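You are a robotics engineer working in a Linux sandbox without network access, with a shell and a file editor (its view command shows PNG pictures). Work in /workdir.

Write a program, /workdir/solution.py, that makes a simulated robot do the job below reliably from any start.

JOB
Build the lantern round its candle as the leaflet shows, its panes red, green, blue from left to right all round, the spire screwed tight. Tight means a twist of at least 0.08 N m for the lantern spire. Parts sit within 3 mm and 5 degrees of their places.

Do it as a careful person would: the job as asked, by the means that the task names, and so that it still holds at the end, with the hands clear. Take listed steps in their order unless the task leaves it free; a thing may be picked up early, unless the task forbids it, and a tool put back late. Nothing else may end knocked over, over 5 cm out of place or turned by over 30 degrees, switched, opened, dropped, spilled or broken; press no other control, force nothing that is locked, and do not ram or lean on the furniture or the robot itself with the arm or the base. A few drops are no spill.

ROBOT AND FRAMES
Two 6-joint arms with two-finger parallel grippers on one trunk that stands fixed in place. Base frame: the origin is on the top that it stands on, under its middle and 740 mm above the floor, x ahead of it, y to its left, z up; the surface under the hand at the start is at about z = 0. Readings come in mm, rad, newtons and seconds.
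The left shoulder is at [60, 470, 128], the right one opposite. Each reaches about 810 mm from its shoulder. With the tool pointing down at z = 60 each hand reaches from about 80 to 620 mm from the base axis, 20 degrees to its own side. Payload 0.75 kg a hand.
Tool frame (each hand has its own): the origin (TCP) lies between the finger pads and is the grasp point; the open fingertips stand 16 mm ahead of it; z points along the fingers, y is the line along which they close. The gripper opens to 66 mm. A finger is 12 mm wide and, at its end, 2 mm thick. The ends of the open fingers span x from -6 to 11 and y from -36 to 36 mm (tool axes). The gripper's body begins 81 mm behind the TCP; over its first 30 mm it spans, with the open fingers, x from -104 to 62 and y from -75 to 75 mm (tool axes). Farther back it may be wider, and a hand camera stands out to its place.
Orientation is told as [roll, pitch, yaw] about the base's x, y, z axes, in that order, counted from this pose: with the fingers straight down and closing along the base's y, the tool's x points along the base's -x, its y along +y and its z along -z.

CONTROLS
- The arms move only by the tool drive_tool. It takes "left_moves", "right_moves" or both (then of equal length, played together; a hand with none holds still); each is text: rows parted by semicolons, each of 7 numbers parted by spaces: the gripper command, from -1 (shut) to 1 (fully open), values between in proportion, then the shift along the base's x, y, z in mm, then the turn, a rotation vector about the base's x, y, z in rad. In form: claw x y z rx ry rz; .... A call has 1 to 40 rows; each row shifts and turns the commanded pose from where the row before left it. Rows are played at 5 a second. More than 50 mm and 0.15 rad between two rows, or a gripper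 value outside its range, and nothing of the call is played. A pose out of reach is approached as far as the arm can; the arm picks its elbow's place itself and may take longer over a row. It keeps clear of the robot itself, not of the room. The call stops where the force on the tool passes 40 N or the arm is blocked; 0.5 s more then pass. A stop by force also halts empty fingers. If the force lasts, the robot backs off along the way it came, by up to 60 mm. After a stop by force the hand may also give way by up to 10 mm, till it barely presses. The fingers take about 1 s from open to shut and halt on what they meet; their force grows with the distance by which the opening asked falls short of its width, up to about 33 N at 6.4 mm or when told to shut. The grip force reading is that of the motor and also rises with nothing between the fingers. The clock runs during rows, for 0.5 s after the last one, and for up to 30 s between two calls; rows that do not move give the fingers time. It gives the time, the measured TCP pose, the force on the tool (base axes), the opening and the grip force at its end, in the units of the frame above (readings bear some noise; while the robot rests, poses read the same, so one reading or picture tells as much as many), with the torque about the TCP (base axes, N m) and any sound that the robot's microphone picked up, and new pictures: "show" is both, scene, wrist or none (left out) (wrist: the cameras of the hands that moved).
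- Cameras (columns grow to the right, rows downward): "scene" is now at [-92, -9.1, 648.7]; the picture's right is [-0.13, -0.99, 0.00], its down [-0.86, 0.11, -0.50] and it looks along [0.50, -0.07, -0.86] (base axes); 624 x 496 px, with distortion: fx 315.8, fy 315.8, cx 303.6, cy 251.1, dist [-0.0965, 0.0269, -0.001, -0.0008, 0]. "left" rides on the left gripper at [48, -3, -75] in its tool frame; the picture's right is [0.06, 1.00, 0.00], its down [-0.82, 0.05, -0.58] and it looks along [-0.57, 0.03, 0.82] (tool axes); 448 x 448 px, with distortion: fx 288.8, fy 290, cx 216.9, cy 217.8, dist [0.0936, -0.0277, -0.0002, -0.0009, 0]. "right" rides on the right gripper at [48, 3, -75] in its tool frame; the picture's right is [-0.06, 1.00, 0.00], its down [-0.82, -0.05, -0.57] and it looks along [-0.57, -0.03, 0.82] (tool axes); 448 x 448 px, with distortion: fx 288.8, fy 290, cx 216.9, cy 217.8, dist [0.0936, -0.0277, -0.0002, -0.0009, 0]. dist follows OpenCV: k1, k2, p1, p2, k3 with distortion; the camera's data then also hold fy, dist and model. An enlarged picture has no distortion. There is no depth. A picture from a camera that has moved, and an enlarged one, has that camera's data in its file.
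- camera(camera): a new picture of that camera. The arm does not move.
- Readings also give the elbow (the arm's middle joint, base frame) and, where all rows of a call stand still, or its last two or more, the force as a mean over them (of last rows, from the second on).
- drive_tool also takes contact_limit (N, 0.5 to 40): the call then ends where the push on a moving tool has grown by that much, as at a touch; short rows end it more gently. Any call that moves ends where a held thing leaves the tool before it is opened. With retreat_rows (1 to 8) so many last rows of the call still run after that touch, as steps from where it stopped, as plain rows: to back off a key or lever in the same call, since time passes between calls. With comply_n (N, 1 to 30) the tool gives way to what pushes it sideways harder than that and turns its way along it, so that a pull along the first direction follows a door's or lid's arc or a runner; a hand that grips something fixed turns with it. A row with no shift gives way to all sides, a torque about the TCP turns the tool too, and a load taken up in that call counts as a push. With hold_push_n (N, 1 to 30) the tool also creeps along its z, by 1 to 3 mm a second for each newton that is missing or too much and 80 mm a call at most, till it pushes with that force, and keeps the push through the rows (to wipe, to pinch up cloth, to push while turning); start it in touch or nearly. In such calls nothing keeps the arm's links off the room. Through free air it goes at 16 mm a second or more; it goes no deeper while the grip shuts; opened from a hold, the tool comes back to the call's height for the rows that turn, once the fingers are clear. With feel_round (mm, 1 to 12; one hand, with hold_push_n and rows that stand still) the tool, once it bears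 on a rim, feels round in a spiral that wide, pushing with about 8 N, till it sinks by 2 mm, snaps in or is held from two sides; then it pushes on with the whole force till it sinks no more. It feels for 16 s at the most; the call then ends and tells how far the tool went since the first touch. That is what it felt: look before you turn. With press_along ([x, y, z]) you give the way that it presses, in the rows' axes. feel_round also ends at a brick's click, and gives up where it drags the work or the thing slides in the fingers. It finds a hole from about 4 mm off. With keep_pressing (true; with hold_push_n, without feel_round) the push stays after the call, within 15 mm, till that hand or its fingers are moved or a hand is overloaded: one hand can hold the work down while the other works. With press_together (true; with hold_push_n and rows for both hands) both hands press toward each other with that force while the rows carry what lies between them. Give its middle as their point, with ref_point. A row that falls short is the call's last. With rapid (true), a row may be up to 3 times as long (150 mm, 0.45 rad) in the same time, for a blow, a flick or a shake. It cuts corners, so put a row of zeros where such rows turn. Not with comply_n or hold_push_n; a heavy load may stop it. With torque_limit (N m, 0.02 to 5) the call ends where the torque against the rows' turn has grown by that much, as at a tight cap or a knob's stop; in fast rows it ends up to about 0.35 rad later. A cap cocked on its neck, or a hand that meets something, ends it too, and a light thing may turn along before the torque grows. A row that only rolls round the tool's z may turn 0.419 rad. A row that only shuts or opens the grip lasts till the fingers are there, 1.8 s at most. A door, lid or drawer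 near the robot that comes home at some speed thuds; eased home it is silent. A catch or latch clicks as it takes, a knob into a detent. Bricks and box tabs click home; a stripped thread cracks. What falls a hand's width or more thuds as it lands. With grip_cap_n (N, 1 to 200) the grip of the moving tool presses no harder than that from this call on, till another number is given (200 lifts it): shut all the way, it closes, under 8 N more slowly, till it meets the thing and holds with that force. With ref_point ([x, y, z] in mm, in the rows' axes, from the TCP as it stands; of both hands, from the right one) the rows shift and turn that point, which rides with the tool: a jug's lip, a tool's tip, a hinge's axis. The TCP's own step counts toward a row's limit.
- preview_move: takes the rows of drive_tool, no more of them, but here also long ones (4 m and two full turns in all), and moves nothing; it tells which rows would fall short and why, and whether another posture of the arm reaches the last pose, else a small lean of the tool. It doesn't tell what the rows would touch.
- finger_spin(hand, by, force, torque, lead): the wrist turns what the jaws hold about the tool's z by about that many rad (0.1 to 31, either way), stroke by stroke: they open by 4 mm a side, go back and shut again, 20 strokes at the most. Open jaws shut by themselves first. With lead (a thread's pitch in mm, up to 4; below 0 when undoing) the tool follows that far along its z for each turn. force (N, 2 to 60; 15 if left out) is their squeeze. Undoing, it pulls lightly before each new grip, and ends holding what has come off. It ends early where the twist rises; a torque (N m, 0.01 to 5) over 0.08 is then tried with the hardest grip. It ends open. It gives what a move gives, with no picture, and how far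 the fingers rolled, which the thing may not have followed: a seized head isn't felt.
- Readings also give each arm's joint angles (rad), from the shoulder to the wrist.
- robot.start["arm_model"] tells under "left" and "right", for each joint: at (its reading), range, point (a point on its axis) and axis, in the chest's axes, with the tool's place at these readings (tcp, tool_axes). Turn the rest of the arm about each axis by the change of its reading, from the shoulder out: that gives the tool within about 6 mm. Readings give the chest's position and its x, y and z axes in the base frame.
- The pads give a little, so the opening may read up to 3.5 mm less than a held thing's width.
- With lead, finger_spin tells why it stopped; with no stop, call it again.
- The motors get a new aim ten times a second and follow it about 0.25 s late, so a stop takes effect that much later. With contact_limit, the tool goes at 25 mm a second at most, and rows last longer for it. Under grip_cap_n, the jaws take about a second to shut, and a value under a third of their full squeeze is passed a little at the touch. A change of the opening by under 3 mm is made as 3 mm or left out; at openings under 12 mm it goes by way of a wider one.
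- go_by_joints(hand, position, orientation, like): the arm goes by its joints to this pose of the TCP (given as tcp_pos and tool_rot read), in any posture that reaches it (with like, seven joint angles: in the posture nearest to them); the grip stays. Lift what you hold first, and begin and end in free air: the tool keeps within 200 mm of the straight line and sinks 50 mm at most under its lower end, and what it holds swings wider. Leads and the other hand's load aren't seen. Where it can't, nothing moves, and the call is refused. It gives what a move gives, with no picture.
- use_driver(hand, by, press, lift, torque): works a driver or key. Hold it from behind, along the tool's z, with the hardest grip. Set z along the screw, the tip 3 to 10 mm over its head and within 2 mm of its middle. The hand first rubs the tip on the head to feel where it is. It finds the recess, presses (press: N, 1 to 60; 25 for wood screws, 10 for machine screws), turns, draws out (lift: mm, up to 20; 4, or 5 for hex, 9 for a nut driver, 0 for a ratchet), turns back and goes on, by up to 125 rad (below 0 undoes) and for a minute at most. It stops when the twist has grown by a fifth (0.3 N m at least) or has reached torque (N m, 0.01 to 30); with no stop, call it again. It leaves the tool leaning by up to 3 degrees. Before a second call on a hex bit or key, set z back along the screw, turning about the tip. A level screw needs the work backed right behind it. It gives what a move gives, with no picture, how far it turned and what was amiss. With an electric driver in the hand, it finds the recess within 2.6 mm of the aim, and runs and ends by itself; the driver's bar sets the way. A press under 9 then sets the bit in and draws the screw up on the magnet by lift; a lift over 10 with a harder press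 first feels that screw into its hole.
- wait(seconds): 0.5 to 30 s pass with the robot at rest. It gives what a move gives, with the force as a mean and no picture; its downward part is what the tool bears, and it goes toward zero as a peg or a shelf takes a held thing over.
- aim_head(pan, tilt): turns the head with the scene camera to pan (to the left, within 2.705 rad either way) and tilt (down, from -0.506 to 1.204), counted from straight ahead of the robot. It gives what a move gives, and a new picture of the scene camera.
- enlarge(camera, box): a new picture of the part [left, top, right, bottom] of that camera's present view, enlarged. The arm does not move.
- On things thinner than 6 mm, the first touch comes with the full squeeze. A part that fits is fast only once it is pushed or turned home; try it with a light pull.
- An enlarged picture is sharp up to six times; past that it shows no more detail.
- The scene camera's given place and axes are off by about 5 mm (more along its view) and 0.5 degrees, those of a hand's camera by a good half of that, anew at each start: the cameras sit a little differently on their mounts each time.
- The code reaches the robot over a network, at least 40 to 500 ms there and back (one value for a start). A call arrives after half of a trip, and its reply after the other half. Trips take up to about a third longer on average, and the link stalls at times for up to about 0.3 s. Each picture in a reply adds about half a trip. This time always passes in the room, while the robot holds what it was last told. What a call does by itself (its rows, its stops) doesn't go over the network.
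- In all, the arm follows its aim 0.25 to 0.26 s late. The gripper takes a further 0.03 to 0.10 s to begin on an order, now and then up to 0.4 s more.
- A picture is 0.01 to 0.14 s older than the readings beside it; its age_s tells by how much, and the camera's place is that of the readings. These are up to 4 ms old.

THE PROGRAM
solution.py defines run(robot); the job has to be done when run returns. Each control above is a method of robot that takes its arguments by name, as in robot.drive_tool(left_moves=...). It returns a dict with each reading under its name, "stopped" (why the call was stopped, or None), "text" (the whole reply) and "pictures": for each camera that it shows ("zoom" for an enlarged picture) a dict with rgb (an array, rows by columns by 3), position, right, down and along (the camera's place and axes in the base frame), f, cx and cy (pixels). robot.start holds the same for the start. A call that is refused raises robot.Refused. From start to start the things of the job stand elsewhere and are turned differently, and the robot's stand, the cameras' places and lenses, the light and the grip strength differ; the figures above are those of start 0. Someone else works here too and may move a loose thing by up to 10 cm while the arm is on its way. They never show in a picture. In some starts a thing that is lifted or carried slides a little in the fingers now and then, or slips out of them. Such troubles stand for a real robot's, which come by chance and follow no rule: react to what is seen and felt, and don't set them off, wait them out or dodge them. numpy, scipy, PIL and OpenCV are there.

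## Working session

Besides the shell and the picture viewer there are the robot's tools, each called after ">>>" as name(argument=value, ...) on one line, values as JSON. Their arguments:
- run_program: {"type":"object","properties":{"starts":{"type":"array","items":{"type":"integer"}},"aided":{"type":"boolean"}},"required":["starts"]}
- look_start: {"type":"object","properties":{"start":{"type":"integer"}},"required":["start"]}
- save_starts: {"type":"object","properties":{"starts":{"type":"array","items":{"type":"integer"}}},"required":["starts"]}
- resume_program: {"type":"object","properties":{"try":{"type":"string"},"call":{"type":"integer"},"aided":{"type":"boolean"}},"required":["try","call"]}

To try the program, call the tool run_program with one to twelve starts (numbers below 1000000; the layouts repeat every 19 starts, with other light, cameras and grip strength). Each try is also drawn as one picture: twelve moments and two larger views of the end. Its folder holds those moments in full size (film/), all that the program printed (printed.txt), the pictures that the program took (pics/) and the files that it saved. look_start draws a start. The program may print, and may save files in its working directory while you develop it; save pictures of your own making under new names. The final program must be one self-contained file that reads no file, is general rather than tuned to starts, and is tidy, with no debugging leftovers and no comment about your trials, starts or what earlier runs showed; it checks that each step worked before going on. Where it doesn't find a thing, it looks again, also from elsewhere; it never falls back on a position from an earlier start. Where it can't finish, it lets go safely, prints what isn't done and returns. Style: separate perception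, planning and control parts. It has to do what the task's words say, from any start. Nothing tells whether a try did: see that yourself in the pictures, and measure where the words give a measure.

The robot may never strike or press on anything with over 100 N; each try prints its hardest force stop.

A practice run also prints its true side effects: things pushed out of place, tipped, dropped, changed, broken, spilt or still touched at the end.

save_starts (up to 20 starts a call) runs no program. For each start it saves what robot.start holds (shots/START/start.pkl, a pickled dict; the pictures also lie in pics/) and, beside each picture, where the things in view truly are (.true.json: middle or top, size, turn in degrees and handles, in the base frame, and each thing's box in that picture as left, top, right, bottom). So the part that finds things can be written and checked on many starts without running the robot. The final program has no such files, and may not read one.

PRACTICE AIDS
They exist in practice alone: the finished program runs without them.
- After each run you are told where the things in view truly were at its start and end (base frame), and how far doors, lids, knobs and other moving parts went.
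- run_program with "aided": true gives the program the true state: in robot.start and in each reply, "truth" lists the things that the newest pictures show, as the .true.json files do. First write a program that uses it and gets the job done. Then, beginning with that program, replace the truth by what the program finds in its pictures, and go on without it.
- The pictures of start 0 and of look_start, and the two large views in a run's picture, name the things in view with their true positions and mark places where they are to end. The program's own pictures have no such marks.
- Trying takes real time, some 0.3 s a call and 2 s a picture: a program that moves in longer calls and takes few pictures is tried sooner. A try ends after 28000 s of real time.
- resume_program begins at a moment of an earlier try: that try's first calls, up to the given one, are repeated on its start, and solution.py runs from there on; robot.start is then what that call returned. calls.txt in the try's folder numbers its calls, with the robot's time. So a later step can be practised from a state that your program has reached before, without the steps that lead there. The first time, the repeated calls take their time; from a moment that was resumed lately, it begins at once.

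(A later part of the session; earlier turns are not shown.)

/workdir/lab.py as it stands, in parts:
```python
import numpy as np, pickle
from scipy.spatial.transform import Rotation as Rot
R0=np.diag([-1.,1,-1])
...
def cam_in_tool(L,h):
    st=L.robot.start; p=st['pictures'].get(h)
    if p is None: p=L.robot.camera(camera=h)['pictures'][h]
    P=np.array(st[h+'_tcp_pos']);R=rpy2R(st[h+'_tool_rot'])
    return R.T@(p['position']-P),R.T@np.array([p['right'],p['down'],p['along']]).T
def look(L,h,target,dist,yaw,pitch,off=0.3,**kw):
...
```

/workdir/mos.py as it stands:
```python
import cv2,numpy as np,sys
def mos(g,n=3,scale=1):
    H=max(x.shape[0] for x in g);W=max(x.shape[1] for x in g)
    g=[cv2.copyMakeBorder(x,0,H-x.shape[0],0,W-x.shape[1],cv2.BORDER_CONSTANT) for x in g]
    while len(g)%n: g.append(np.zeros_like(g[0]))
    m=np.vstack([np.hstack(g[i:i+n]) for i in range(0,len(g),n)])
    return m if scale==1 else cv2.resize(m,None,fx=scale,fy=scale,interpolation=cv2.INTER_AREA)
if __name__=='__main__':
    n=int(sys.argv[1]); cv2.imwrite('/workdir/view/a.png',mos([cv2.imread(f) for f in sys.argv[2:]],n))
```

View /workdir/view/a.png

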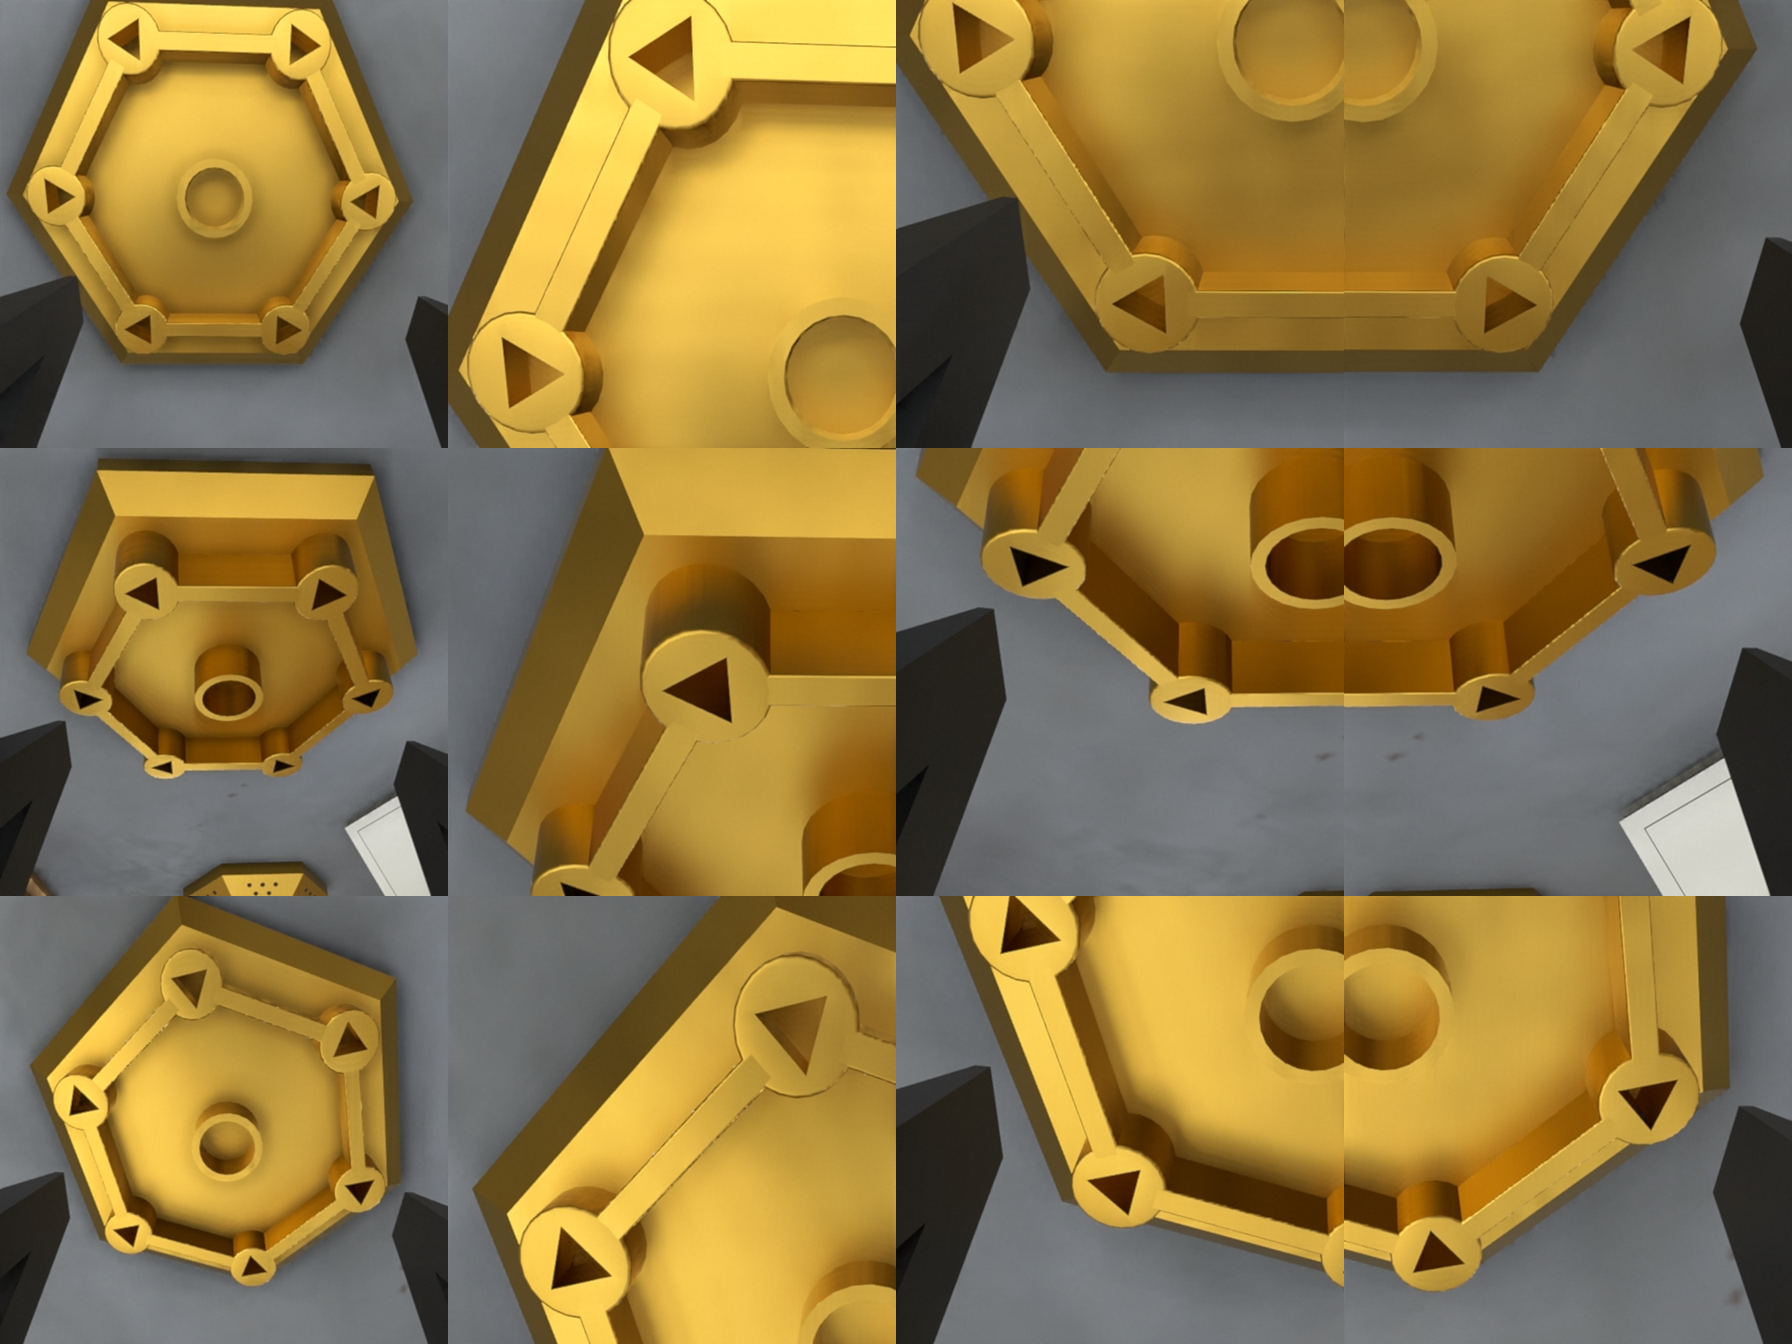

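View /workdir/view/b.png

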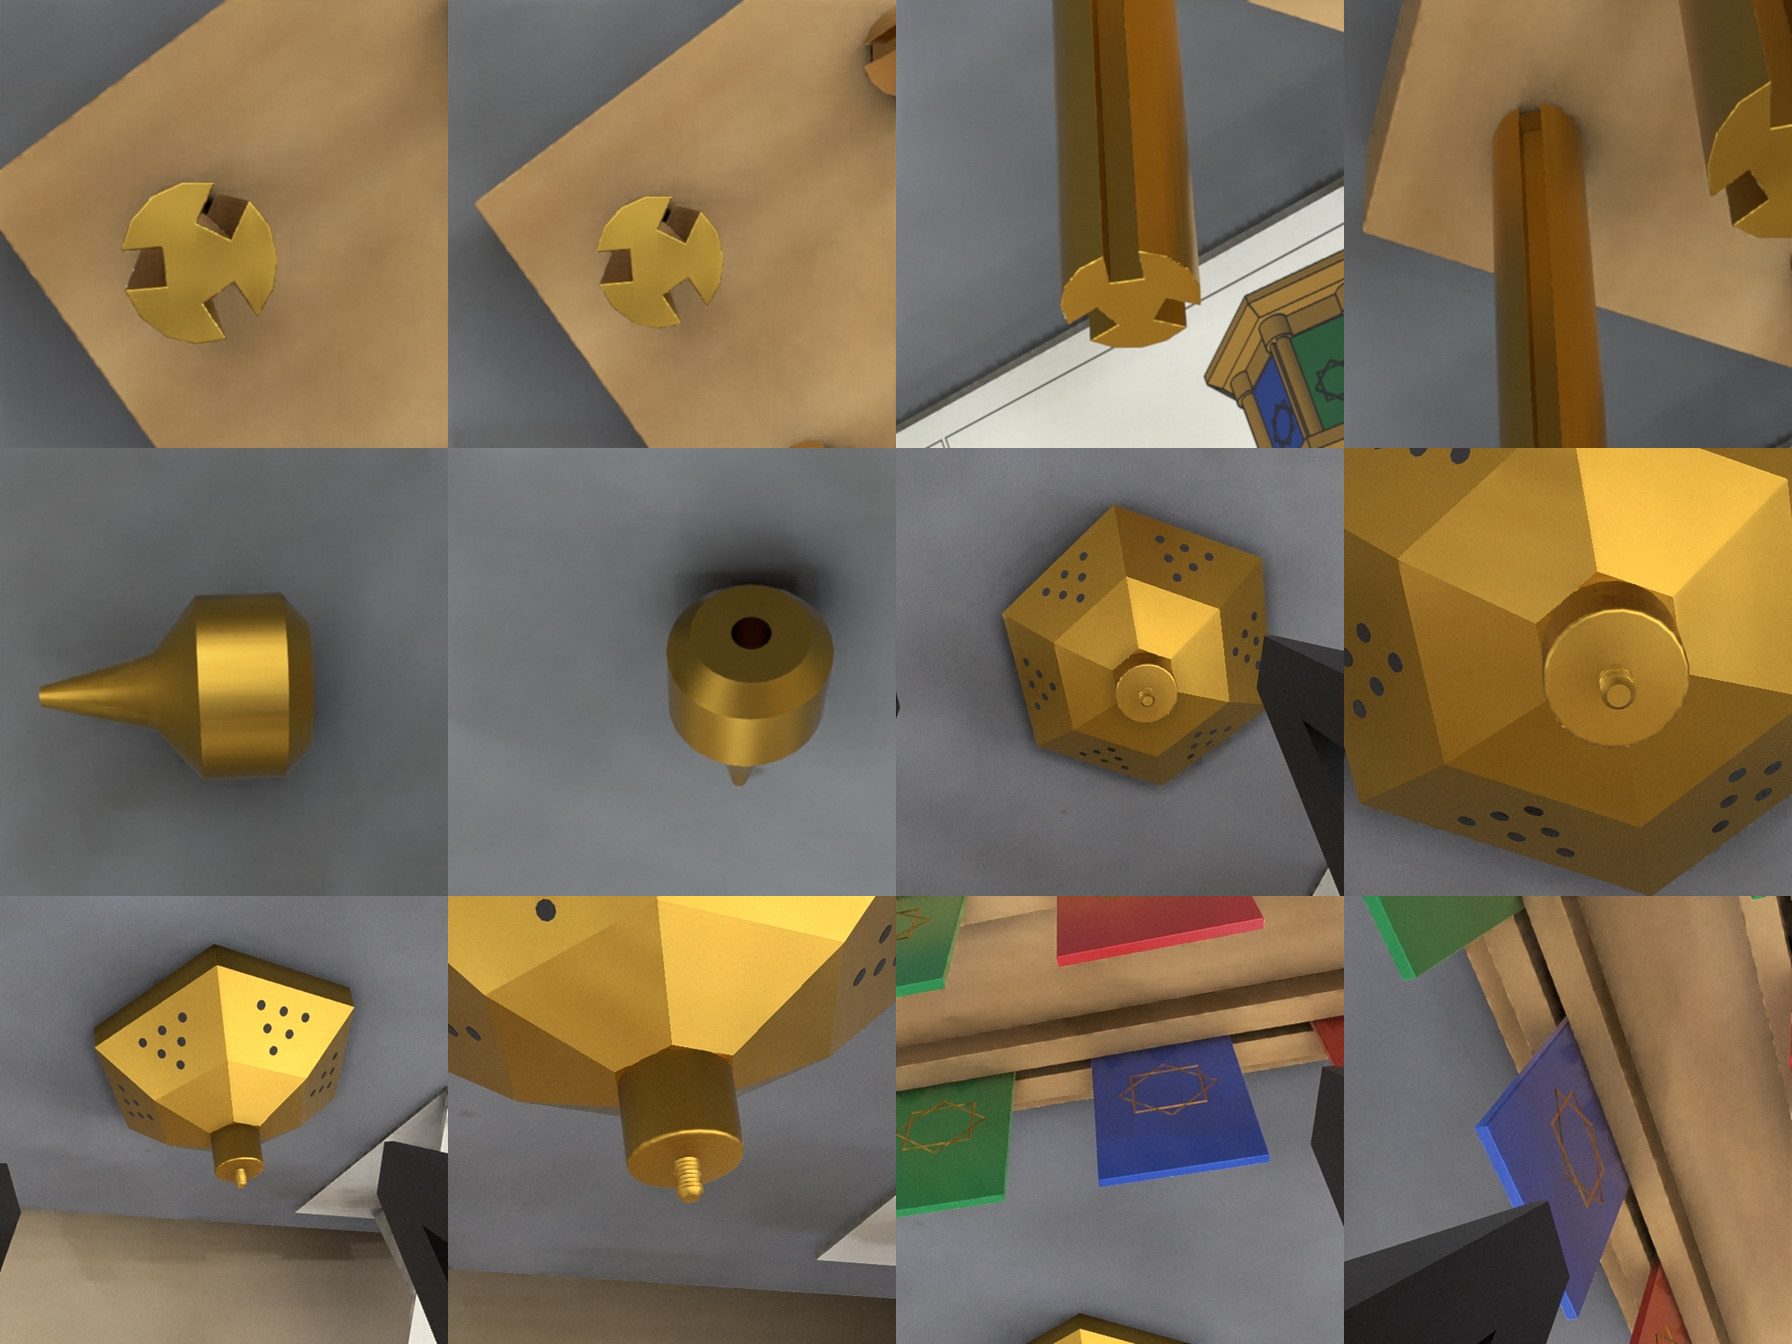

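```bash
mkdir -p /workdir/src; cd /workdir; cat > src/a_geometry.py <<'EOF'
import cv2
import numpy as np
from scipy.spatial.transform import Rotation

# =============================================================================
# Geometry: poses are 4 x 4 matrices, lengths are mm, angles are rad
# =============================================================================

EX, EY, EZ = np.eye(3)
DEG = np.pi / 180
SIXTH = np.pi / 3
FINGERS_DOWN = np.diag([-1.0, 1.0, -1.0])


def unit(v):
    v = np.asarray(v, float)
    return v / (np.linalg.norm(v, axis=-1, keepdims=True) + 1e-12)


def wrap(angle, period=2 * np.pi):
    return (angle + period / 2) % period - period / 2


def polar(radius, angle, z=0.0):
    return np.stack(np.broadcast_arrays(radius * np.cos(angle), radius * np.sin(angle), z), -1)


def rotation(vector):
    return cv2.Rodrigues(np.asarray(vector, float))[0]


def rotation_vector(matrix):
    return Rotation.from_matrix(matrix[:3, :3]).as_rotvec()


def pose(position=(0, 0, 0), axes=None):
    out = np.eye(4)
    out[:3, 3] = position
    if axes is not None:
        out[:3, :3] = axes
    return out


def shift(x=0.0, y=0.0, z=0.0):
    return pose((x, y, z))


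def turn(axis, angle):
    return pose(axes=rotation(np.asarray(axis, float) * angle))


def upright(position, yaw):
    return pose(position, rotation(EZ * yaw))


def inverse(t):
    return pose(-t[:3, :3].T @ t[:3, 3], t[:3, :3].T)


def apply(t, points):
    return np.asarray(points, float) @ t[:3, :3].T + t[:3, 3]


def nudged(t, step):
    """The pose shifted by step[:3] and turned about its own origin by step[3:]."""
    return pose(t[:3, 3] + step[:3], rotation(step[3:]) @ t[:3, :3])


def difference(goal, t):
    """The step for which nudged(t, step) is goal."""
    return np.r_[goal[:3, 3] - t[:3, 3], rotation_vector(goal[:3, :3] @ t[:3, :3].T)]


def heading(v):
    return float(np.arctan2(v[1], v[0]))


def lean(t):
    """The angle between the pose's z axis and the vertical."""
    return float(np.arccos(np.clip(t[2, 2], -1, 1)))


def turn_between(a, b):
    """The shortest rotation that takes direction a to direction b."""
    a, b = unit(a), unit(b)
    axis = np.cross(a, b)
    return rotation(unit(axis) * np.arctan2(np.linalg.norm(axis), a @ b))
EOF
cat > src/b_shape.py <<'EOF'
from a_geometry import *
# =============================================================================
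# Perception: models of the things, as edges to look for and solids that hide them
# =============================================================================


class Shape:
    def __init__(self, spacing=2.0):
        self.spacing = spacing
        self.points = np.zeros((0, 3))
        self.tangents = np.zeros((0, 3))
        self.weights = np.zeros(0)
        self.cones = []
        self.solids = []

    def _add(self, points, tangents, weight):
        self.points = np.vstack([self.points, points])
        self.tangents = np.vstack([self.tangents, np.broadcast_to(tangents, points.shape)])
        self.weights = np.r_[self.weights, np.full(len(points), weight)]

    def _fractions(self, length, spacing):
        count = max(2, int(length / (spacing or self.spacing) + 0.37))
        return (np.arange(count) + 0.5) / count

    def line(self, a, b, weight=1.0, spacing=None):
        a, b = np.asarray(a, float), np.asarray(b, float)
        along = self._fractions(np.linalg.norm(b - a), spacing)
        self._add(a + along[:, None] * (b - a), unit(b - a), weight)

    def loop(self, corners, weight=1.0, spacing=None):
        for a, b in zip(corners, np.roll(corners, -1, 0)):
            self.line(a, b, weight, spacing)

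    def arc(self, centre, radius, start=0.0, end=2 * np.pi, weight=1.0, spacing=None):
        angles = start + (end - start) * self._fractions(radius * (end - start), spacing)
        self._add(np.asarray(centre) + polar(radius, angles), polar(1, angles + np.pi / 2), weight)

    def hull(self, corners):
        """Adds the convex hull of the corners as a solid."""
        corners = np.asarray(corners, float)
        planes = np.unique(np.round(ConvexHull(corners).equations, 5), axis=0)
        middle = corners.mean(0)
        self.solids.append((planes, middle, np.linalg.norm(corners - middle, axis=1).max()))

    def cone(self, xy, z0, r0, z1, r1, weight=1.0, spacing=None):
        """Adds a round solid with an axis along z; its outline depends on the view."""
        centre = np.array([xy[0], xy[1], 0.0])
        if weight:
            along = self._fractions(np.hypot(z1 - z0, r1 - r0), spacing)
            self.cones.append((centre, z0 + along * (z1 - z0), r0 + along * (r1 - r0),
                               (r1 - r0) / (z1 - z0), weight))
        angles = np.arange(20) * np.pi / 10
        self.hull(centre + np.vstack([polar(r0, angles, z0), polar(r1, angles, z1)]))

    def edges(self, eye):
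        """Points, tangents and weights of all edges as seen from eye, hidden ones included."""
        points, tangents, weights = [self.points], [self.tangents], [self.weights]
        for centre, z, r, slope, weight in self.cones:
            e = eye - centre
            cosine = (r[0] + slope * (e[2] - z[0])) / (np.hypot(e[0], e[1]) + 1e-9)
            if abs(cosine) < 0.97:
                for side in (-1, 1):
                    angle = heading(e) + side * np.arccos(cosine)
                    points.append(centre + polar(r, angle, z))
                    tangents.append(np.tile(unit(polar(slope, angle, 1.0)), (len(z), 1)))
                    weights.append(np.full(len(z), weight))
        return np.vstack(points), np.vstack(tangents), np.concatenate(weights)

    def hides(self, eye, points, margin):
        """Which points lie behind the solids, when these are grown by margin."""
        hidden = np.zeros(len(points), bool)
        rays = points - eye
        length2 = (rays ** 2).sum(1)
        for planes, middle, radius in self.solids:
            nearest = np.clip(rays @ (middle - eye) / length2, 0, 1)
            miss = np.linalg.norm(eye + nearest[:, None] * rays - middle, axis=1)
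            near = np.flatnonzero((miss < radius + abs(margin)) & ~hidden)
            if not len(near):
                continue
            rate = rays[near] @ planes[:, :3].T
            rate[np.abs(rate) < 1e-9] = 1e-9
            crossing = -(planes[:, :3] @ eye + planes[:, 3] - margin) / rate
            enter = np.where(rate < 0, crossing, 0).max(1)
            leave = np.where(rate > 0, crossing, 1).min(1)
            hidden[near] = np.maximum(enter, 0) < np.minimum(leave, 1)
        return hidden


def hexagon(radius, z):
    return polar(radius, np.arange(6) * SIXTH, z)


def box_corners(low, high):
    return np.array([[x, y, z] for x in (low[0], high[0]) for y in (low[1], high[1])
                     for z in (low[2], high[2])], float)
EOF
sed -i 's/^from scipy.spatial.transform import Rotation/from scipy.spatial import ConvexHull\nfrom scipy.spatial.transform import Rotation/' src/a_geometry.py
cat > src/d_fit.py <<'EOF'
from b_shape import *
# =============================================================================
# Perception: fitting a model to the edges in pictures
# =============================================================================


class View:
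    """A picture without distortion, and the pose of its camera in some frame."""

    def __init__(self, picture, camera=None):
        rgb = np.ascontiguousarray(picture["rgb"])
        self.f, self.cx, self.cy = picture["f"], picture["cx"], picture["cy"]
        if picture.get("dist") is not None:
            lens = np.array([[self.f, 0, self.cx], [0, picture["fy"], self.cy], [0, 0, 1]])
            plain = np.array([[self.f, 0, self.cx], [0, self.f, self.cy], [0, 0, 1]])
            maps = cv2.initUndistortRectifyMap(lens, np.asarray(picture["dist"], float), None, plain,
                                               rgb.shape[1::-1], cv2.CV_32FC1)
            rgb = cv2.remap(rgb, *maps, cv2.INTER_CUBIC, borderMode=cv2.BORDER_REPLICATE)
        self.rgb = rgb
        self.size = np.array(rgb.shape[1::-1])
        self.smooth = cv2.GaussianBlur(rgb.astype(np.float32), (0, 0), 0.7)
        self.place(reported_camera(picture) if camera is None else camera)

    def place(self, camera):
        self.camera = camera
        self.eye = camera[:3, 3]

    def project(self, points):
        local = (np.asarray(points, float) - self.eye) @ self.camera[:3, :3]
        return local[..., :2] / np.maximum(local[..., 2:], 1.0) * self.f + (self.cx, self.cy)

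    def rays(self, pixels):
        flat = (np.asarray(pixels, float) - (self.cx, self.cy)) / self.f
        return unit(np.concatenate([flat, np.ones_like(flat[..., :1])], -1)) @ self.camera[:3, :3].T

    def at_height(self, pixels, z):
        rays = self.rays(pixels)
        return self.eye + rays * (z - self.eye[2]) / rays[..., 2:]

    def contains(self, pixels, border=3):
        return ((pixels >= border) & (pixels <= self.size - 1 - border)).all(-1)

    def sample(self, pixels):
        pixels = pixels.astype(np.float32)
        return cv2.remap(self.smooth, pixels[..., 0], pixels[..., 1], cv2.INTER_LINEAR,
                         borderMode=cv2.BORDER_REPLICATE)


def reported_camera(picture):
    axes = np.array([picture["right"], picture["down"], picture["along"]], float).T
    return pose(picture["position"], Rotation.from_matrix(axes).as_matrix())


class Outline:
    """The edges of a shape that a view shows, and the steps of colour found near them."""

    def __init__(self, view, shape, where, screens=()):
        self.view = view
        eye = apply(inverse(where), view.eye)
        points, tangents, weights = shape.edges(eye)
        placed = apply(where, points)
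        pixels = view.project(placed)
        along = view.project(apply(where, points + 0.1 * tangents)) - pixels
        scale = view.f / np.linalg.norm(placed - view.eye, axis=1)
        keep = view.contains(pixels) & (np.linalg.norm(along, axis=1) > 0.015 * scale)
        keep[keep] = ~shape.hides(eye, points[keep], -0.12)
        for screen, screen_pose, margin in screens:
            local = inverse(screen_pose)
            keep[keep] = ~screen.hides(apply(local, view.eye), apply(local, placed[keep]), margin)
        self.keep = keep
        self.points, self.weights = points[keep], weights[keep]
        self.pixels, self.scale = pixels[keep], scale[keep]
        self.along = unit(along[keep])
        self.normals = self.along[:, ::-1] * (1, -1)

    def contrast(self, reach):
        """The colour gradient across each edge point, from -reach to reach pixels off it."""
        across = np.arange(-reach - 1, reach + 2)
        line = self.pixels[:, None] + across[None, :, None] * self.normals[:, None]
        colours = sum(self.view.sample(line + side * self.along[:, None]) for side in (-1.5, 0, 1.5)) / 3
        gradient = np.linalg.norm(colours[:, 2:] - colours[:, :-2], axis=2) / 2
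        return gradient / (colours[:, 1:-1].max(2) + 60)

    def search(self, reach):
        """Keeps the strongest few steps of colour within reach pixels of each edge point."""
        reach = int(np.clip(np.ceil(reach), 2, 40)) + 1
        contrast = self.contrast(reach)
        before, middle, after = contrast[:, :-2], contrast[:, 1:-1], contrast[:, 2:]
        peaks = np.where((middle >= before) & (middle > after), middle, 0)
        best = np.argsort(-peaks, axis=1)[:, :4]
        before, middle, after, peaks = (np.take_along_axis(a, best, 1) for a in (before, middle, after, peaks))
        fine = 0.5 * (before - after) / np.minimum(before - 2 * middle + after, -1e-9)
        self.offsets = best + 1 - reach + np.clip(fine, -0.5, 0.5)
        self.strength = np.clip((peaks - FAINT_EDGE) / (CLEAR_EDGE - FAINT_EDGE), 0, 1)

    def match(self, where, tolerance):
        """Residuals in pixels, their trust (0 to 1) and their derivatives by a step of the pose."""
        view = self.view
        placed = apply(where, self.points)
        moved = ((view.project(placed) - self.pixels) * self.normals).sum(1)
        gaps = self.offsets - moved[:, None]
        trust = self.strength * np.clip(1 - (gaps / tolerance) ** 2, 0, 1) ** 2
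        best = trust.argmax(1)[:, None]
        local = (placed - view.eye) @ view.camera[:3, :3]
        depthwise = -(self.normals * local[:, :2]).sum(1) / local[:, 2]
        by_shift = np.c_[self.normals, depthwise] * (view.f / local[:, 2:]) @ view.camera[:3, :3].T
        jacobian = np.c_[by_shift, np.cross(placed - where[:3, 3], by_shift)]
        return np.take_along_axis(gaps, best, 1)[:, 0], np.take_along_axis(trust, best, 1)[:, 0], jacobian


FAINT_EDGE, CLEAR_EDGE = 0.012, 0.05


class Fit:
    """A fitted pose, with the share and the number of edge points that bear it out."""

    def __init__(self, where, support, count, information):
        self.pose, self.support, self.count, self.information = where, support, count, information


def spread(shift_mm, turn_rad, axes=np.eye(3)):
    """The information matrix of a pose with these standard deviations along and about the axes."""
    out = np.zeros((6, 6))
    for k, sigma in ((0, shift_mm), (3, turn_rad)):
        out[k:k + 3, k:k + 3] = axes @ np.diag(np.broadcast_to(sigma, 3) ** -2.0) @ axes.T
    return out


def fit(views, shape, guess, prior, reach, screens=(), anchor=None):
    """Refines a pose whose edges lie within reach mm of those in the views."""
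    where = guess
    anchor = guess if anchor is None else anchor
    result = Fit(guess, 0.0, 0, prior)
    for stage in (reach, 0.5 * reach, 0.2 * reach, 0.0):
        outlines = [o for o in (Outline(v, shape, where, screens) for v in views) if len(o.points)]
        if not outlines:
            return result
        tolerances = [max(1.5, stage * np.median(o.scale)) for o in outlines]
        for outline, tolerance in zip(outlines, tolerances):
            outline.search(tolerance)
        for _ in range(4):
            information, pull = prior.copy(), prior @ difference(anchor, where)
            agree = total = count = 0.0
            for outline, tolerance in zip(outlines, tolerances):
                gaps, trust, jacobian = outline.match(where, tolerance)
                weights = trust * outline.weights / (0.5 * tolerance) ** 2
                information += jacobian.T @ (jacobian * weights[:, None])
                pull += jacobian.T @ (weights * gaps)
                agree += outline.weights @ (trust > 0.15)
                total += outline.weights.sum()
                count += (trust > 0.15).sum()
            where = nudged(where, np.linalg.solve(information, pull))
        result = Fit(where, agree / total, int(count), information)
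    return result
EOF
cat > dev.py <<'EOF'
import sys,pickle,glob,json
sys.path.insert(0,'/workdir/src'); sys.path.insert(0,'/workdir')
from d_fit import *
from mos import mos
np.set_printoptions(precision=2,suppress=True,linewidth=200)
def overlay(view,items,scale=2,screens=()):
    im=cv2.resize(view.rgb[...,::-1],None,fx=scale,fy=scale,interpolation=cv2.INTER_CUBIC)
    for shape,where in items:
        o=Outline(view,shape,where,screens)
        if not len(o.points): continue
        o.search(2); g,t,_=o.match(where,1.5)
        for p,tt in zip(o.pixels,t):
            q=((p+0.5)*scale-0.5)*16
            cv2.circle(im,(int(q[0]),int(q[1])),20,(0,255,0) if tt>0.15 else (255,0,255),-1,cv2.LINE_AA,4)
    return im
def shape_fit(build,params,groups,free,tols=(3,2,1.2,0.8,0.5,0.3,0.3),screens=lambda g:(),prior=None):
    """groups: list of [views,pose]; refines params[free] and poses; tols in mm"""
    params=dict(params)
    for tol in tols:
        shape=build(**params); nP=len(free); N=nP+6*len(groups)
        H=np.eye(N)*1e-3;b=np.zeros(N); H[:nP,:nP]+=np.eye(nP)*(1.0/tol**2)
        alts=[]
        for k in free:
            q=dict(params);q[k]+=1e-3;alts.append(build(**q))
        ss=[];
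        for gi,g in enumerate(groups):
            views,where=g[:2]
            sl=np.r_[np.arange(nP),nP+6*gi+np.arange(6)]
            if prior is not None: H[nP+6*gi:nP+6*gi+6,nP+6*gi:nP+6*gi+6]+=prior
            for v in views:
                o=Outline(v,shape,where,screens(g))
                if not len(o.points): continue
                tp=max(1.5,tol*np.median(o.scale));o.search(tp)
                gap,tr,J=o.match(where,tp)
                eye=apply(inverse(where),v.eye)
                Js=[]
                for a in alts:
                    P=a.edges(eye)[0]
                    Js.append(((v.project(apply(where,P[o.keep]))-o.pixels)*o.normals).sum(1)/1e-3 if len(P)==len(o.keep) else 0*gap)
                J=np.c_[np.array(Js).T.reshape(len(gap),nP),J];w=tr*o.weights/(0.5*tp)**2
                H[np.ix_(sl,sl)]+=J.T@(J*w[:,None]);b[sl]+=J.T@(w*gap);ss.append(np.c_[gap,tr])
        d=np.linalg.solve(H,b)
        for i,k in enumerate(free):params[k]+=d[i]
        for gi,g in enumerate(groups):g[1]=nudged(g[1],d[nP+6*gi:nP+6*gi+6])
        ss=np.vstack(ss)
    sd=np.sqrt(np.diag(np.linalg.inv(H)))
    print('rms px %.2f support %.2f'%(np.sqrt((ss[:,0]**2*ss[:,1]).sum()/ss[:,1].sum()),(ss[:,1]>0.15).mean()),{k:'%.2f+-%.2f'%(params[k],sd[i]) for i,k in enumerate(free)})
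    return params
def pnp(view,P,U):
    K=np.array([[view.f,0,view.cx],[0,view.f,view.cy],[0,0,1]])
    ok,r,t=cv2.solvePnP(np.array(P,float),np.array(U,float),K,None,flags=cv2.SOLVEPNP_SQPNP)
    return view.camera@pose(t.ravel(),rotation(r.ravel()))
EOF
cat > m_foot.py <<'EOF'
from dev import *
l=pickle.load(open('runs/004_start16/log.pkl','rb'))
def foot(R=88,z1=5,R2=76,z2=17,Rs=60,rb=11.5,top=33,tri=8,wall=3,ro=14.5,ri=11.5,zc=33,z0=0):
    s=Shape(2.0)
    s.loop(hexagon(R,z0));s.loop(hexagon(R,z1));s.loop(hexagon(R2,z2))
    s.hull(np.vstack([hexagon(R,z0),hexagon(R,z1),hexagon(R2,z2)]))
    for k in range(6):
        a=k*SIXTH;c=polar(Rs,a,top)
        s.line(polar(R,a,z1),polar(R2,a,z2))
        s.loop(c+polar(tri,a+np.pi+np.arange(3)*2*SIXTH),spacing=1)
        s.arc(c,rb,a-1.7,a+1.7);s.arc(c,rb,a+np.pi-0.7,a+np.pi+0.7)
        s.cone(c,z2,rb,top,rb)
        T=turn(EZ,a+SIXTH/2)@shift(Rs*np.cos(SIXTH/2))
        for w in(-wall,wall): s.line(*apply(T,[[w,-18,top],[w,18,top]]))
        s.hull(apply(T,box_corners((-wall,-25,z2),(wall,25,top))))
    s.arc((0,0,zc),ro);s.arc((0,0,zc),ri);s.cone((0,0),z2,ro,zc,ro);s.arc((0,0,z2),ro)
    return s
import inspect
P={k:float(v.default) for k,v in inspect.signature(foot).parameters.items()}
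init={2:[(127,42),(302,43),(366,201),(286,330),(143,329),(59,196)],8:[(145,145),(328,146),(367,249),(283,318),(164,319),(87,249)],14:[(191,90),(348,146),(359,295),(251,372),(126,337),(83,205)]}
groups=[]
for i,U in init.items():
    v=View(l[i]['pic'])
    T=pnp(v,hexagon(60,33),U)
    if T[2,2]<0: T=pnp(v,hexagon(60,33),U[::-1])
    groups.append([[View(l[j]['pic']) for j in range(i,i+5)],T])
free=[k for k in P if k not in('R','top')]
P=shape_fit(foot,P,groups,free,tols=(2,2,2,2,1.5,1.5,1.5,1,1,1,0.7,0.5,0.5,0.3,0.3))
for g in groups:
    print(g[1][:3,3],np.degrees(rotation_vector(g[1])))
    for v in g[0]:
        f=fit([v],foot(**P),g[1],spread(1e3,10),0.5); print('   ',difference(f.pose,g[1])*[1,1,1,57,57,57],f.support)
cv2.imwrite('view/a.png',mos([overlay(g[0][0],[(foot(**P),g[1])]) for g in groups[:2]],2))
EOF
python3 m_foot.py
```

```text
rms px 0.38 support 0.92 {'z1': '7.06+-0.02', 'R2': '78.06+-0.01', 'z2': '16.40+-0.02', 'Rs': '59.97+-0.01', 'rb': '10.83+-0.01', 'tri': '7.18+-0.01', 'wall': '2.78+-0.01', 'ro': '14.46+-0.01', 'ri': '11.31+-0.01', 'zc': '33.23+-0.02', 'z0': '0.40+-0.07'}
[324.09  86.11   3.91] [ -1.99   0.15 -87.51]
    [-0.04  0.    0.02 -0.01  0.05 -0.01] 0.9551056338028169
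    [ 0.04  0.21  0.68  0.25 -0.02 -0.01] 0.8773584905660378
    [ 0.05  0.03 -0.04  0.03 -0.12  0.04] 0.8931506849315068
    [ 0.03 -0.1   0.27 -0.09  0.01 -0.01] 0.9158878504672897
    [ 0.01  0.08 -0.25  0.09 -0.04 -0.04] 0.9126760563380282
[327.39  87.74   7.88] [  -5.01   -3.01 -146.85]
    [-0.17  0.04 -0.04  0.11  0.1  -0.02] 0.9175438596491228
    [ 0.06  0.02 -0.07  0.11 -0.03  0.03] 0.8682795698924731
    [ 0.08 -0.    0.1  -0.15 -0.12 -0.04] 0.8477611940298507
    [-0.29  0.22  0.09  0.22  0.29 -0.04] 0.861878453038674
    [-0.34  0.19  0.42 -0.26  0.09 -0.09] 0.8708708708708709
[323.62  78.5    4.19] [  0.45   3.04 152.75]
    [-0.02  0.05 -0.13  0.02  0.   -0.03] 0.9572368421052632
    [ 0.01 -0.06  0.19 -0.15 -0.1   0.02] 0.9083094555873925
    [-0.11 -0.15 -0.32 -0.08  0.12  0.05] 0.8980099502487562
    [ 0.02  0.01 -0.09  0.05  0.01 -0.06] 0.9386503067484663
    [ 0.05 -0.21 -0.3  -0.12 -0.03  0.02] 0.8978622327790974
```

View /workdir/view/a.png

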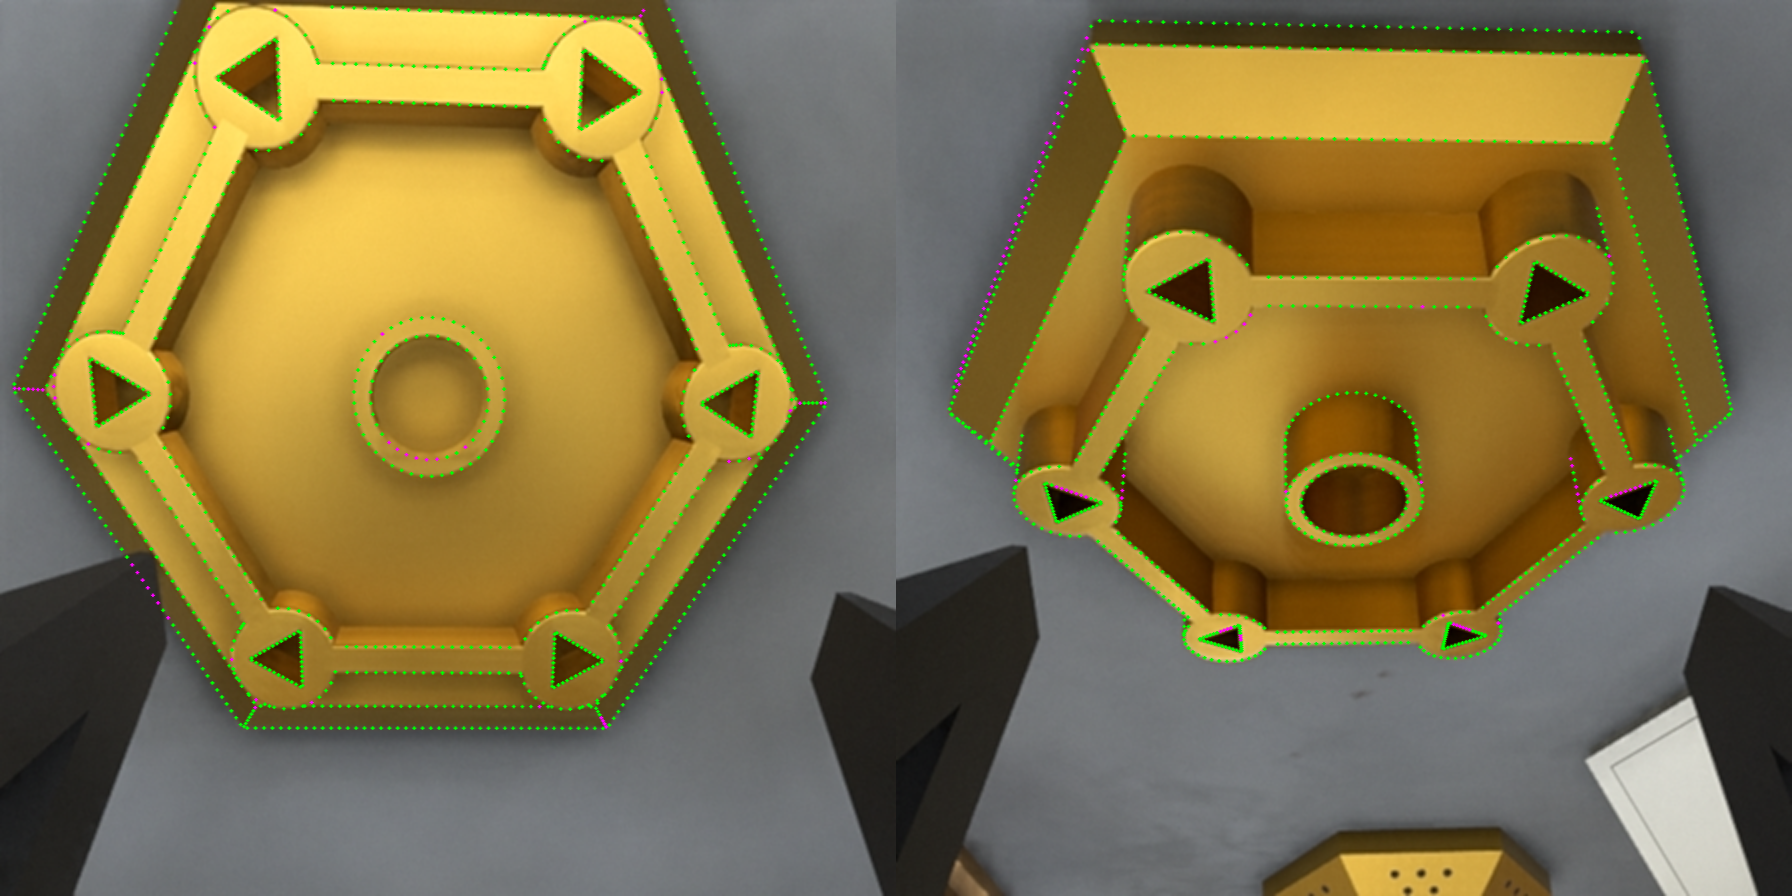

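```bash
cd /workdir; for g in 1.0 1.5 2.2; do sed "s/^init=/import d_fit\n_old=View.__init__\ndef _new(s,*a,**k):\n    _old(s,*a,**k); s.smooth=cv2.GaussianBlur(255*(s.rgb.astype(np.float32)\/255)**$g,(0,0),0.7)\nView.__init__=_new\ninit=/" m_foot.py > /tmp/t.py; PYTHONPATH=. python3 /tmp/t.py | head -1; done
cat > m_rest.py <<'EOF'
from dev import *
import inspect
l=pickle.load(open('runs/004_start16/log.pkl','rb'))
defaults=lambda f:{k:float(v.default) for k,v in inspect.signature(f).parameters.items()}
def post(r=8,w=1.9,d=3.8,L=96):
    s=Shape(0.5)
    a=np.arcsin(w/r)
    for k in range(3):
        T=turn(EZ,k*2*SIXTH); x=r*np.cos(a)
        s.arc((0,0,0),r,k*2*SIXTH+a,(k+1)*2*SIXTH-a)
        P=apply(T,[[x,-w,0],[d,-w,0],[d,w,0],[x,w,0]])
        for i in range(3): s.line(P[i],P[i+1])
        for p in P[[0,3]]: s.line(p,p-[0,0,60],spacing=3)
    s.cone((0,0),-60,r,0,r,spacing=3)
    return s
ims=[]
groups=[]
v=View(l[20]['pic'])
def corners():
    return np.vstack([apply(turn(EZ,k*2*SIXTH),[[7.77,-1.9,0],[7.77,1.9,0]]) for k in range(3)])
for i,U in ((20,[(122,248),(127,290),(227,339),(262,316),(248,201),(214,183)]),(23,[(1111-896,280),(1143-896,278),(1200-896,304),(1186-896,326),(1091-896,337),(1064-896,319)])):
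    v=View(l[i]['pic'])
    best=None
    for UU in (U,U[::-1]):
        T=pnp(v,corners(),UU)
        print(T[:3,2],T[:3,3])
        if T[2,2]>0: best=T
    T=pose(best[:3,3],turn_between(best[:3,2],EZ)@best[:3,:3])
    groups.append([[v],T])
P=shape_fit(post,defaults(post),groups,['w','d'],tols=(2,2,1.5,1,1,1,0.7,0.5,0.5,0.3,0.3,.2))
for g in groups: print(g[1][:3,3],np.degrees(rotation_vector(g[1]))); ims.append(overlay(g[0][0],[(post(**P),g[1])],1))
def spire(r0=10,z1=4,r=14,z2=17,r3=5.2,z3=24,r4=1.5,z4=42,h=3.2):
    s=Shape(1)
    for (za,ra),(zb,rb) in zip([(0,r0),(z1,r),(z2,r),(z3,r3)],[(z1,r),(z2,r),(z3,r3),(z4,r4)]):
        s.cone((0,0),za,ra,zb,rb); s.arc((0,0,za),ra)
    s.arc((0,0,z4),r4,spacing=0.5); s.arc((0,0,0),h,spacing=0.5)
    return s
groups=[]
for i,U in ((26,[(312,240),(38,247)]),(28,[(303,185),(290,335)])):
    v=View(l[i]['pic']); A=v.at_height(np.array(U,float),14+(5 if i==26 else 8)); z=unit(A[1]-A[0])
    groups.append([[v],pose(A[0],turn_between(EZ,z))])
P=shape_fit(spire,defaults(spire),groups,['r0','z1','z2','r3','z3','r4','h','z4'],tols=(4,4,3,3,2,2,1.5,1,1,1,0.7,0.5,0.5,0.3,0.3,.2))
for g in groups: print(g[1][:3,3],g[1][:3,2]); ims.append(overlay(g[0][0],[(spire(**P),g[1])],1))
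def roof(R=73.5,z1=10,R2=42,z2=42,R3=12,z3=55,rk=11,zk=72,rs=2.5,zs=80,z0=0):
    s=Shape(2)
    prof=[(R,z0),(R,z1),(R2,z2),(R3,z3)]
    for r,z in prof: s.loop(hexagon(r,z))
    for (ra,za),(rb,zb) in zip(prof,prof[1:]):
        for a,b in zip(hexagon(ra,za),hexagon(rb,zb)): s.line(a,b)
    s.hull(np.vstack([hexagon(r,z) for r,z in prof]))
    s.cone((0,0),z3,rk,zk,rk,spacing=1); s.arc((0,0,zk),rk,spacing=1); s.cone((0,0),zk,rs,zs,rs,spacing=1); s.arc((0,0,zs),1.7,spacing=1)
    return s
groups=[]
for i,PP,U in ((30,np.vstack([hexagon(73.5,10)[[0,1,2,3,4]],[[0,0,80]]]),[(1262-896,556-448),(1116-896,506-448),(1003-896,613-448),(1036-896,744-448),(1162-896,785-448),(1147-896,700-448)]),
            (33,np.vstack([hexagon(73.5,10)[[0,1,2]],[[0,0,80]],hexagon(73.5,0)[[1]]]),[(353,110),(218,69),(94,151),(241,288),(215,48)])):
    groups.append([[View(l[i]['pic']),View(l[i+1]['pic'])],pnp(View(l[i]['pic']),PP,U)])
P=shape_fit(roof,defaults(roof),groups,['z1','R2','z2','R3','z3','rk','zk','rs','zs'],tols=(4,4,4,4,3,3,3,2,2,1.5,1,1,1,0.7,0.5,0.5,0.3,0.3,.2))
for g in groups: print(g[1][:3,3],g[1][:3,2]); ims+= [overlay(v,[(roof(**P),g[1])],1) for v in g[0]]
cv2.imwrite('view/a.png',mos(ims,4))
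EOF
python3 m_rest.py
```

```text
[-0.21  0.15  0.97] [391.32 319.48 123.53]
[ 0.21 -0.15 -0.97] [391.32 319.48 123.53]
[ 0.83 -0.4   0.4 ] [395.55 318.29 126.59]
[-0.83  0.4  -0.4 ] [395.55 318.29 126.59]
rms px 0.47 support 0.69 {'w': '1.99+-0.01', 'd': '3.52+-0.02'}
[391.41 319.28 120.91] [  6.85  -7.48 -82.2 ]
[392.95 319.73 128.27] [ -4.32  -0.59 -53.76]
rms px 0.28 support 0.93 {'r0': '10.00+-0.02', 'z1': '4.08+-0.03', 'z2': '17.45+-0.04', 'r3': '5.84+-0.04', 'z3': '24.35+-0.08', 'r4': '1.52+-0.03', 'h': '3.24+-0.02', 'z4': '42.72+-0.08'}
[134.3  253.27  11.85] [-0.68 -0.73  0.03]
[142.81 247.96  19.76] [-0.68 -0.73  0.01]
rms px 0.37 support 0.86 {'z1': '11.65+-0.07', 'R2': '43.97+-0.02', 'z2': '37.00+-0.06', 'R3': '10.72+-0.18', 'z3': '53.08+-0.11', 'rk': '12.58+-0.02', 'zk': '70.72+-0.07', 'rs': '2.21+-0.04', 'zs': '79.65+-0.10'}
[ 512.96 -162.69    5.77] [-0.   -0.06  1.  ]
[ 510.84 -171.1    10.07] [ 0.   -0.05  1.  ]Traceback (most recent call last):
  File "/tmp/t.py", line 1, in <module>
    from dev import *
  File "/workdir/dev.py", line 3, in <module>
    from d_fit import *
  File "/workdir/src/d_fit.py", line 1, in <module>
    from b_shape import *
  File "/workdir/src/b_shape.py", line 1, in <module>
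    from a_geometry import *
  File "/workdir/src/a_geometry.py", line 1, in <module>
    import cv2
ModuleNotFoundError: No module named 'cv2'
Traceback (most recent call last):
  File "/tmp/t.py", line 1, in <module>
    from dev import *
  File "/workdir/dev.py", line 3, in <module>
    from d_fit import *
  File "/workdir/src/d_fit.py", line 1, in <module>
    from b_shape import *
  File "/workdir/src/b_shape.py", line 1, in <module>
    from a_geometry import *
  File "/workdir/src/a_geometry.py", line 1, in <module>
    import cv2
ModuleNotFoundError: No module named 'cv2'
Traceback (most recent call last):
  File "/tmp/t.py", line 1, in <module>
    from dev import *
  File "/workdir/dev.py", line 3, in <module>
    from d_fit import *
  File "/workdir/src/d_fit.py", line 1, in <module>
    from b_shape import *
  File "/workdir/src/b_shape.py", line 1, in <module>
    from a_geometry import *
  File "/workdir/src/a_geometry.py", line 1, in <module>
    import cv2
ModuleNotFoundError: No module named 'cv2'
```

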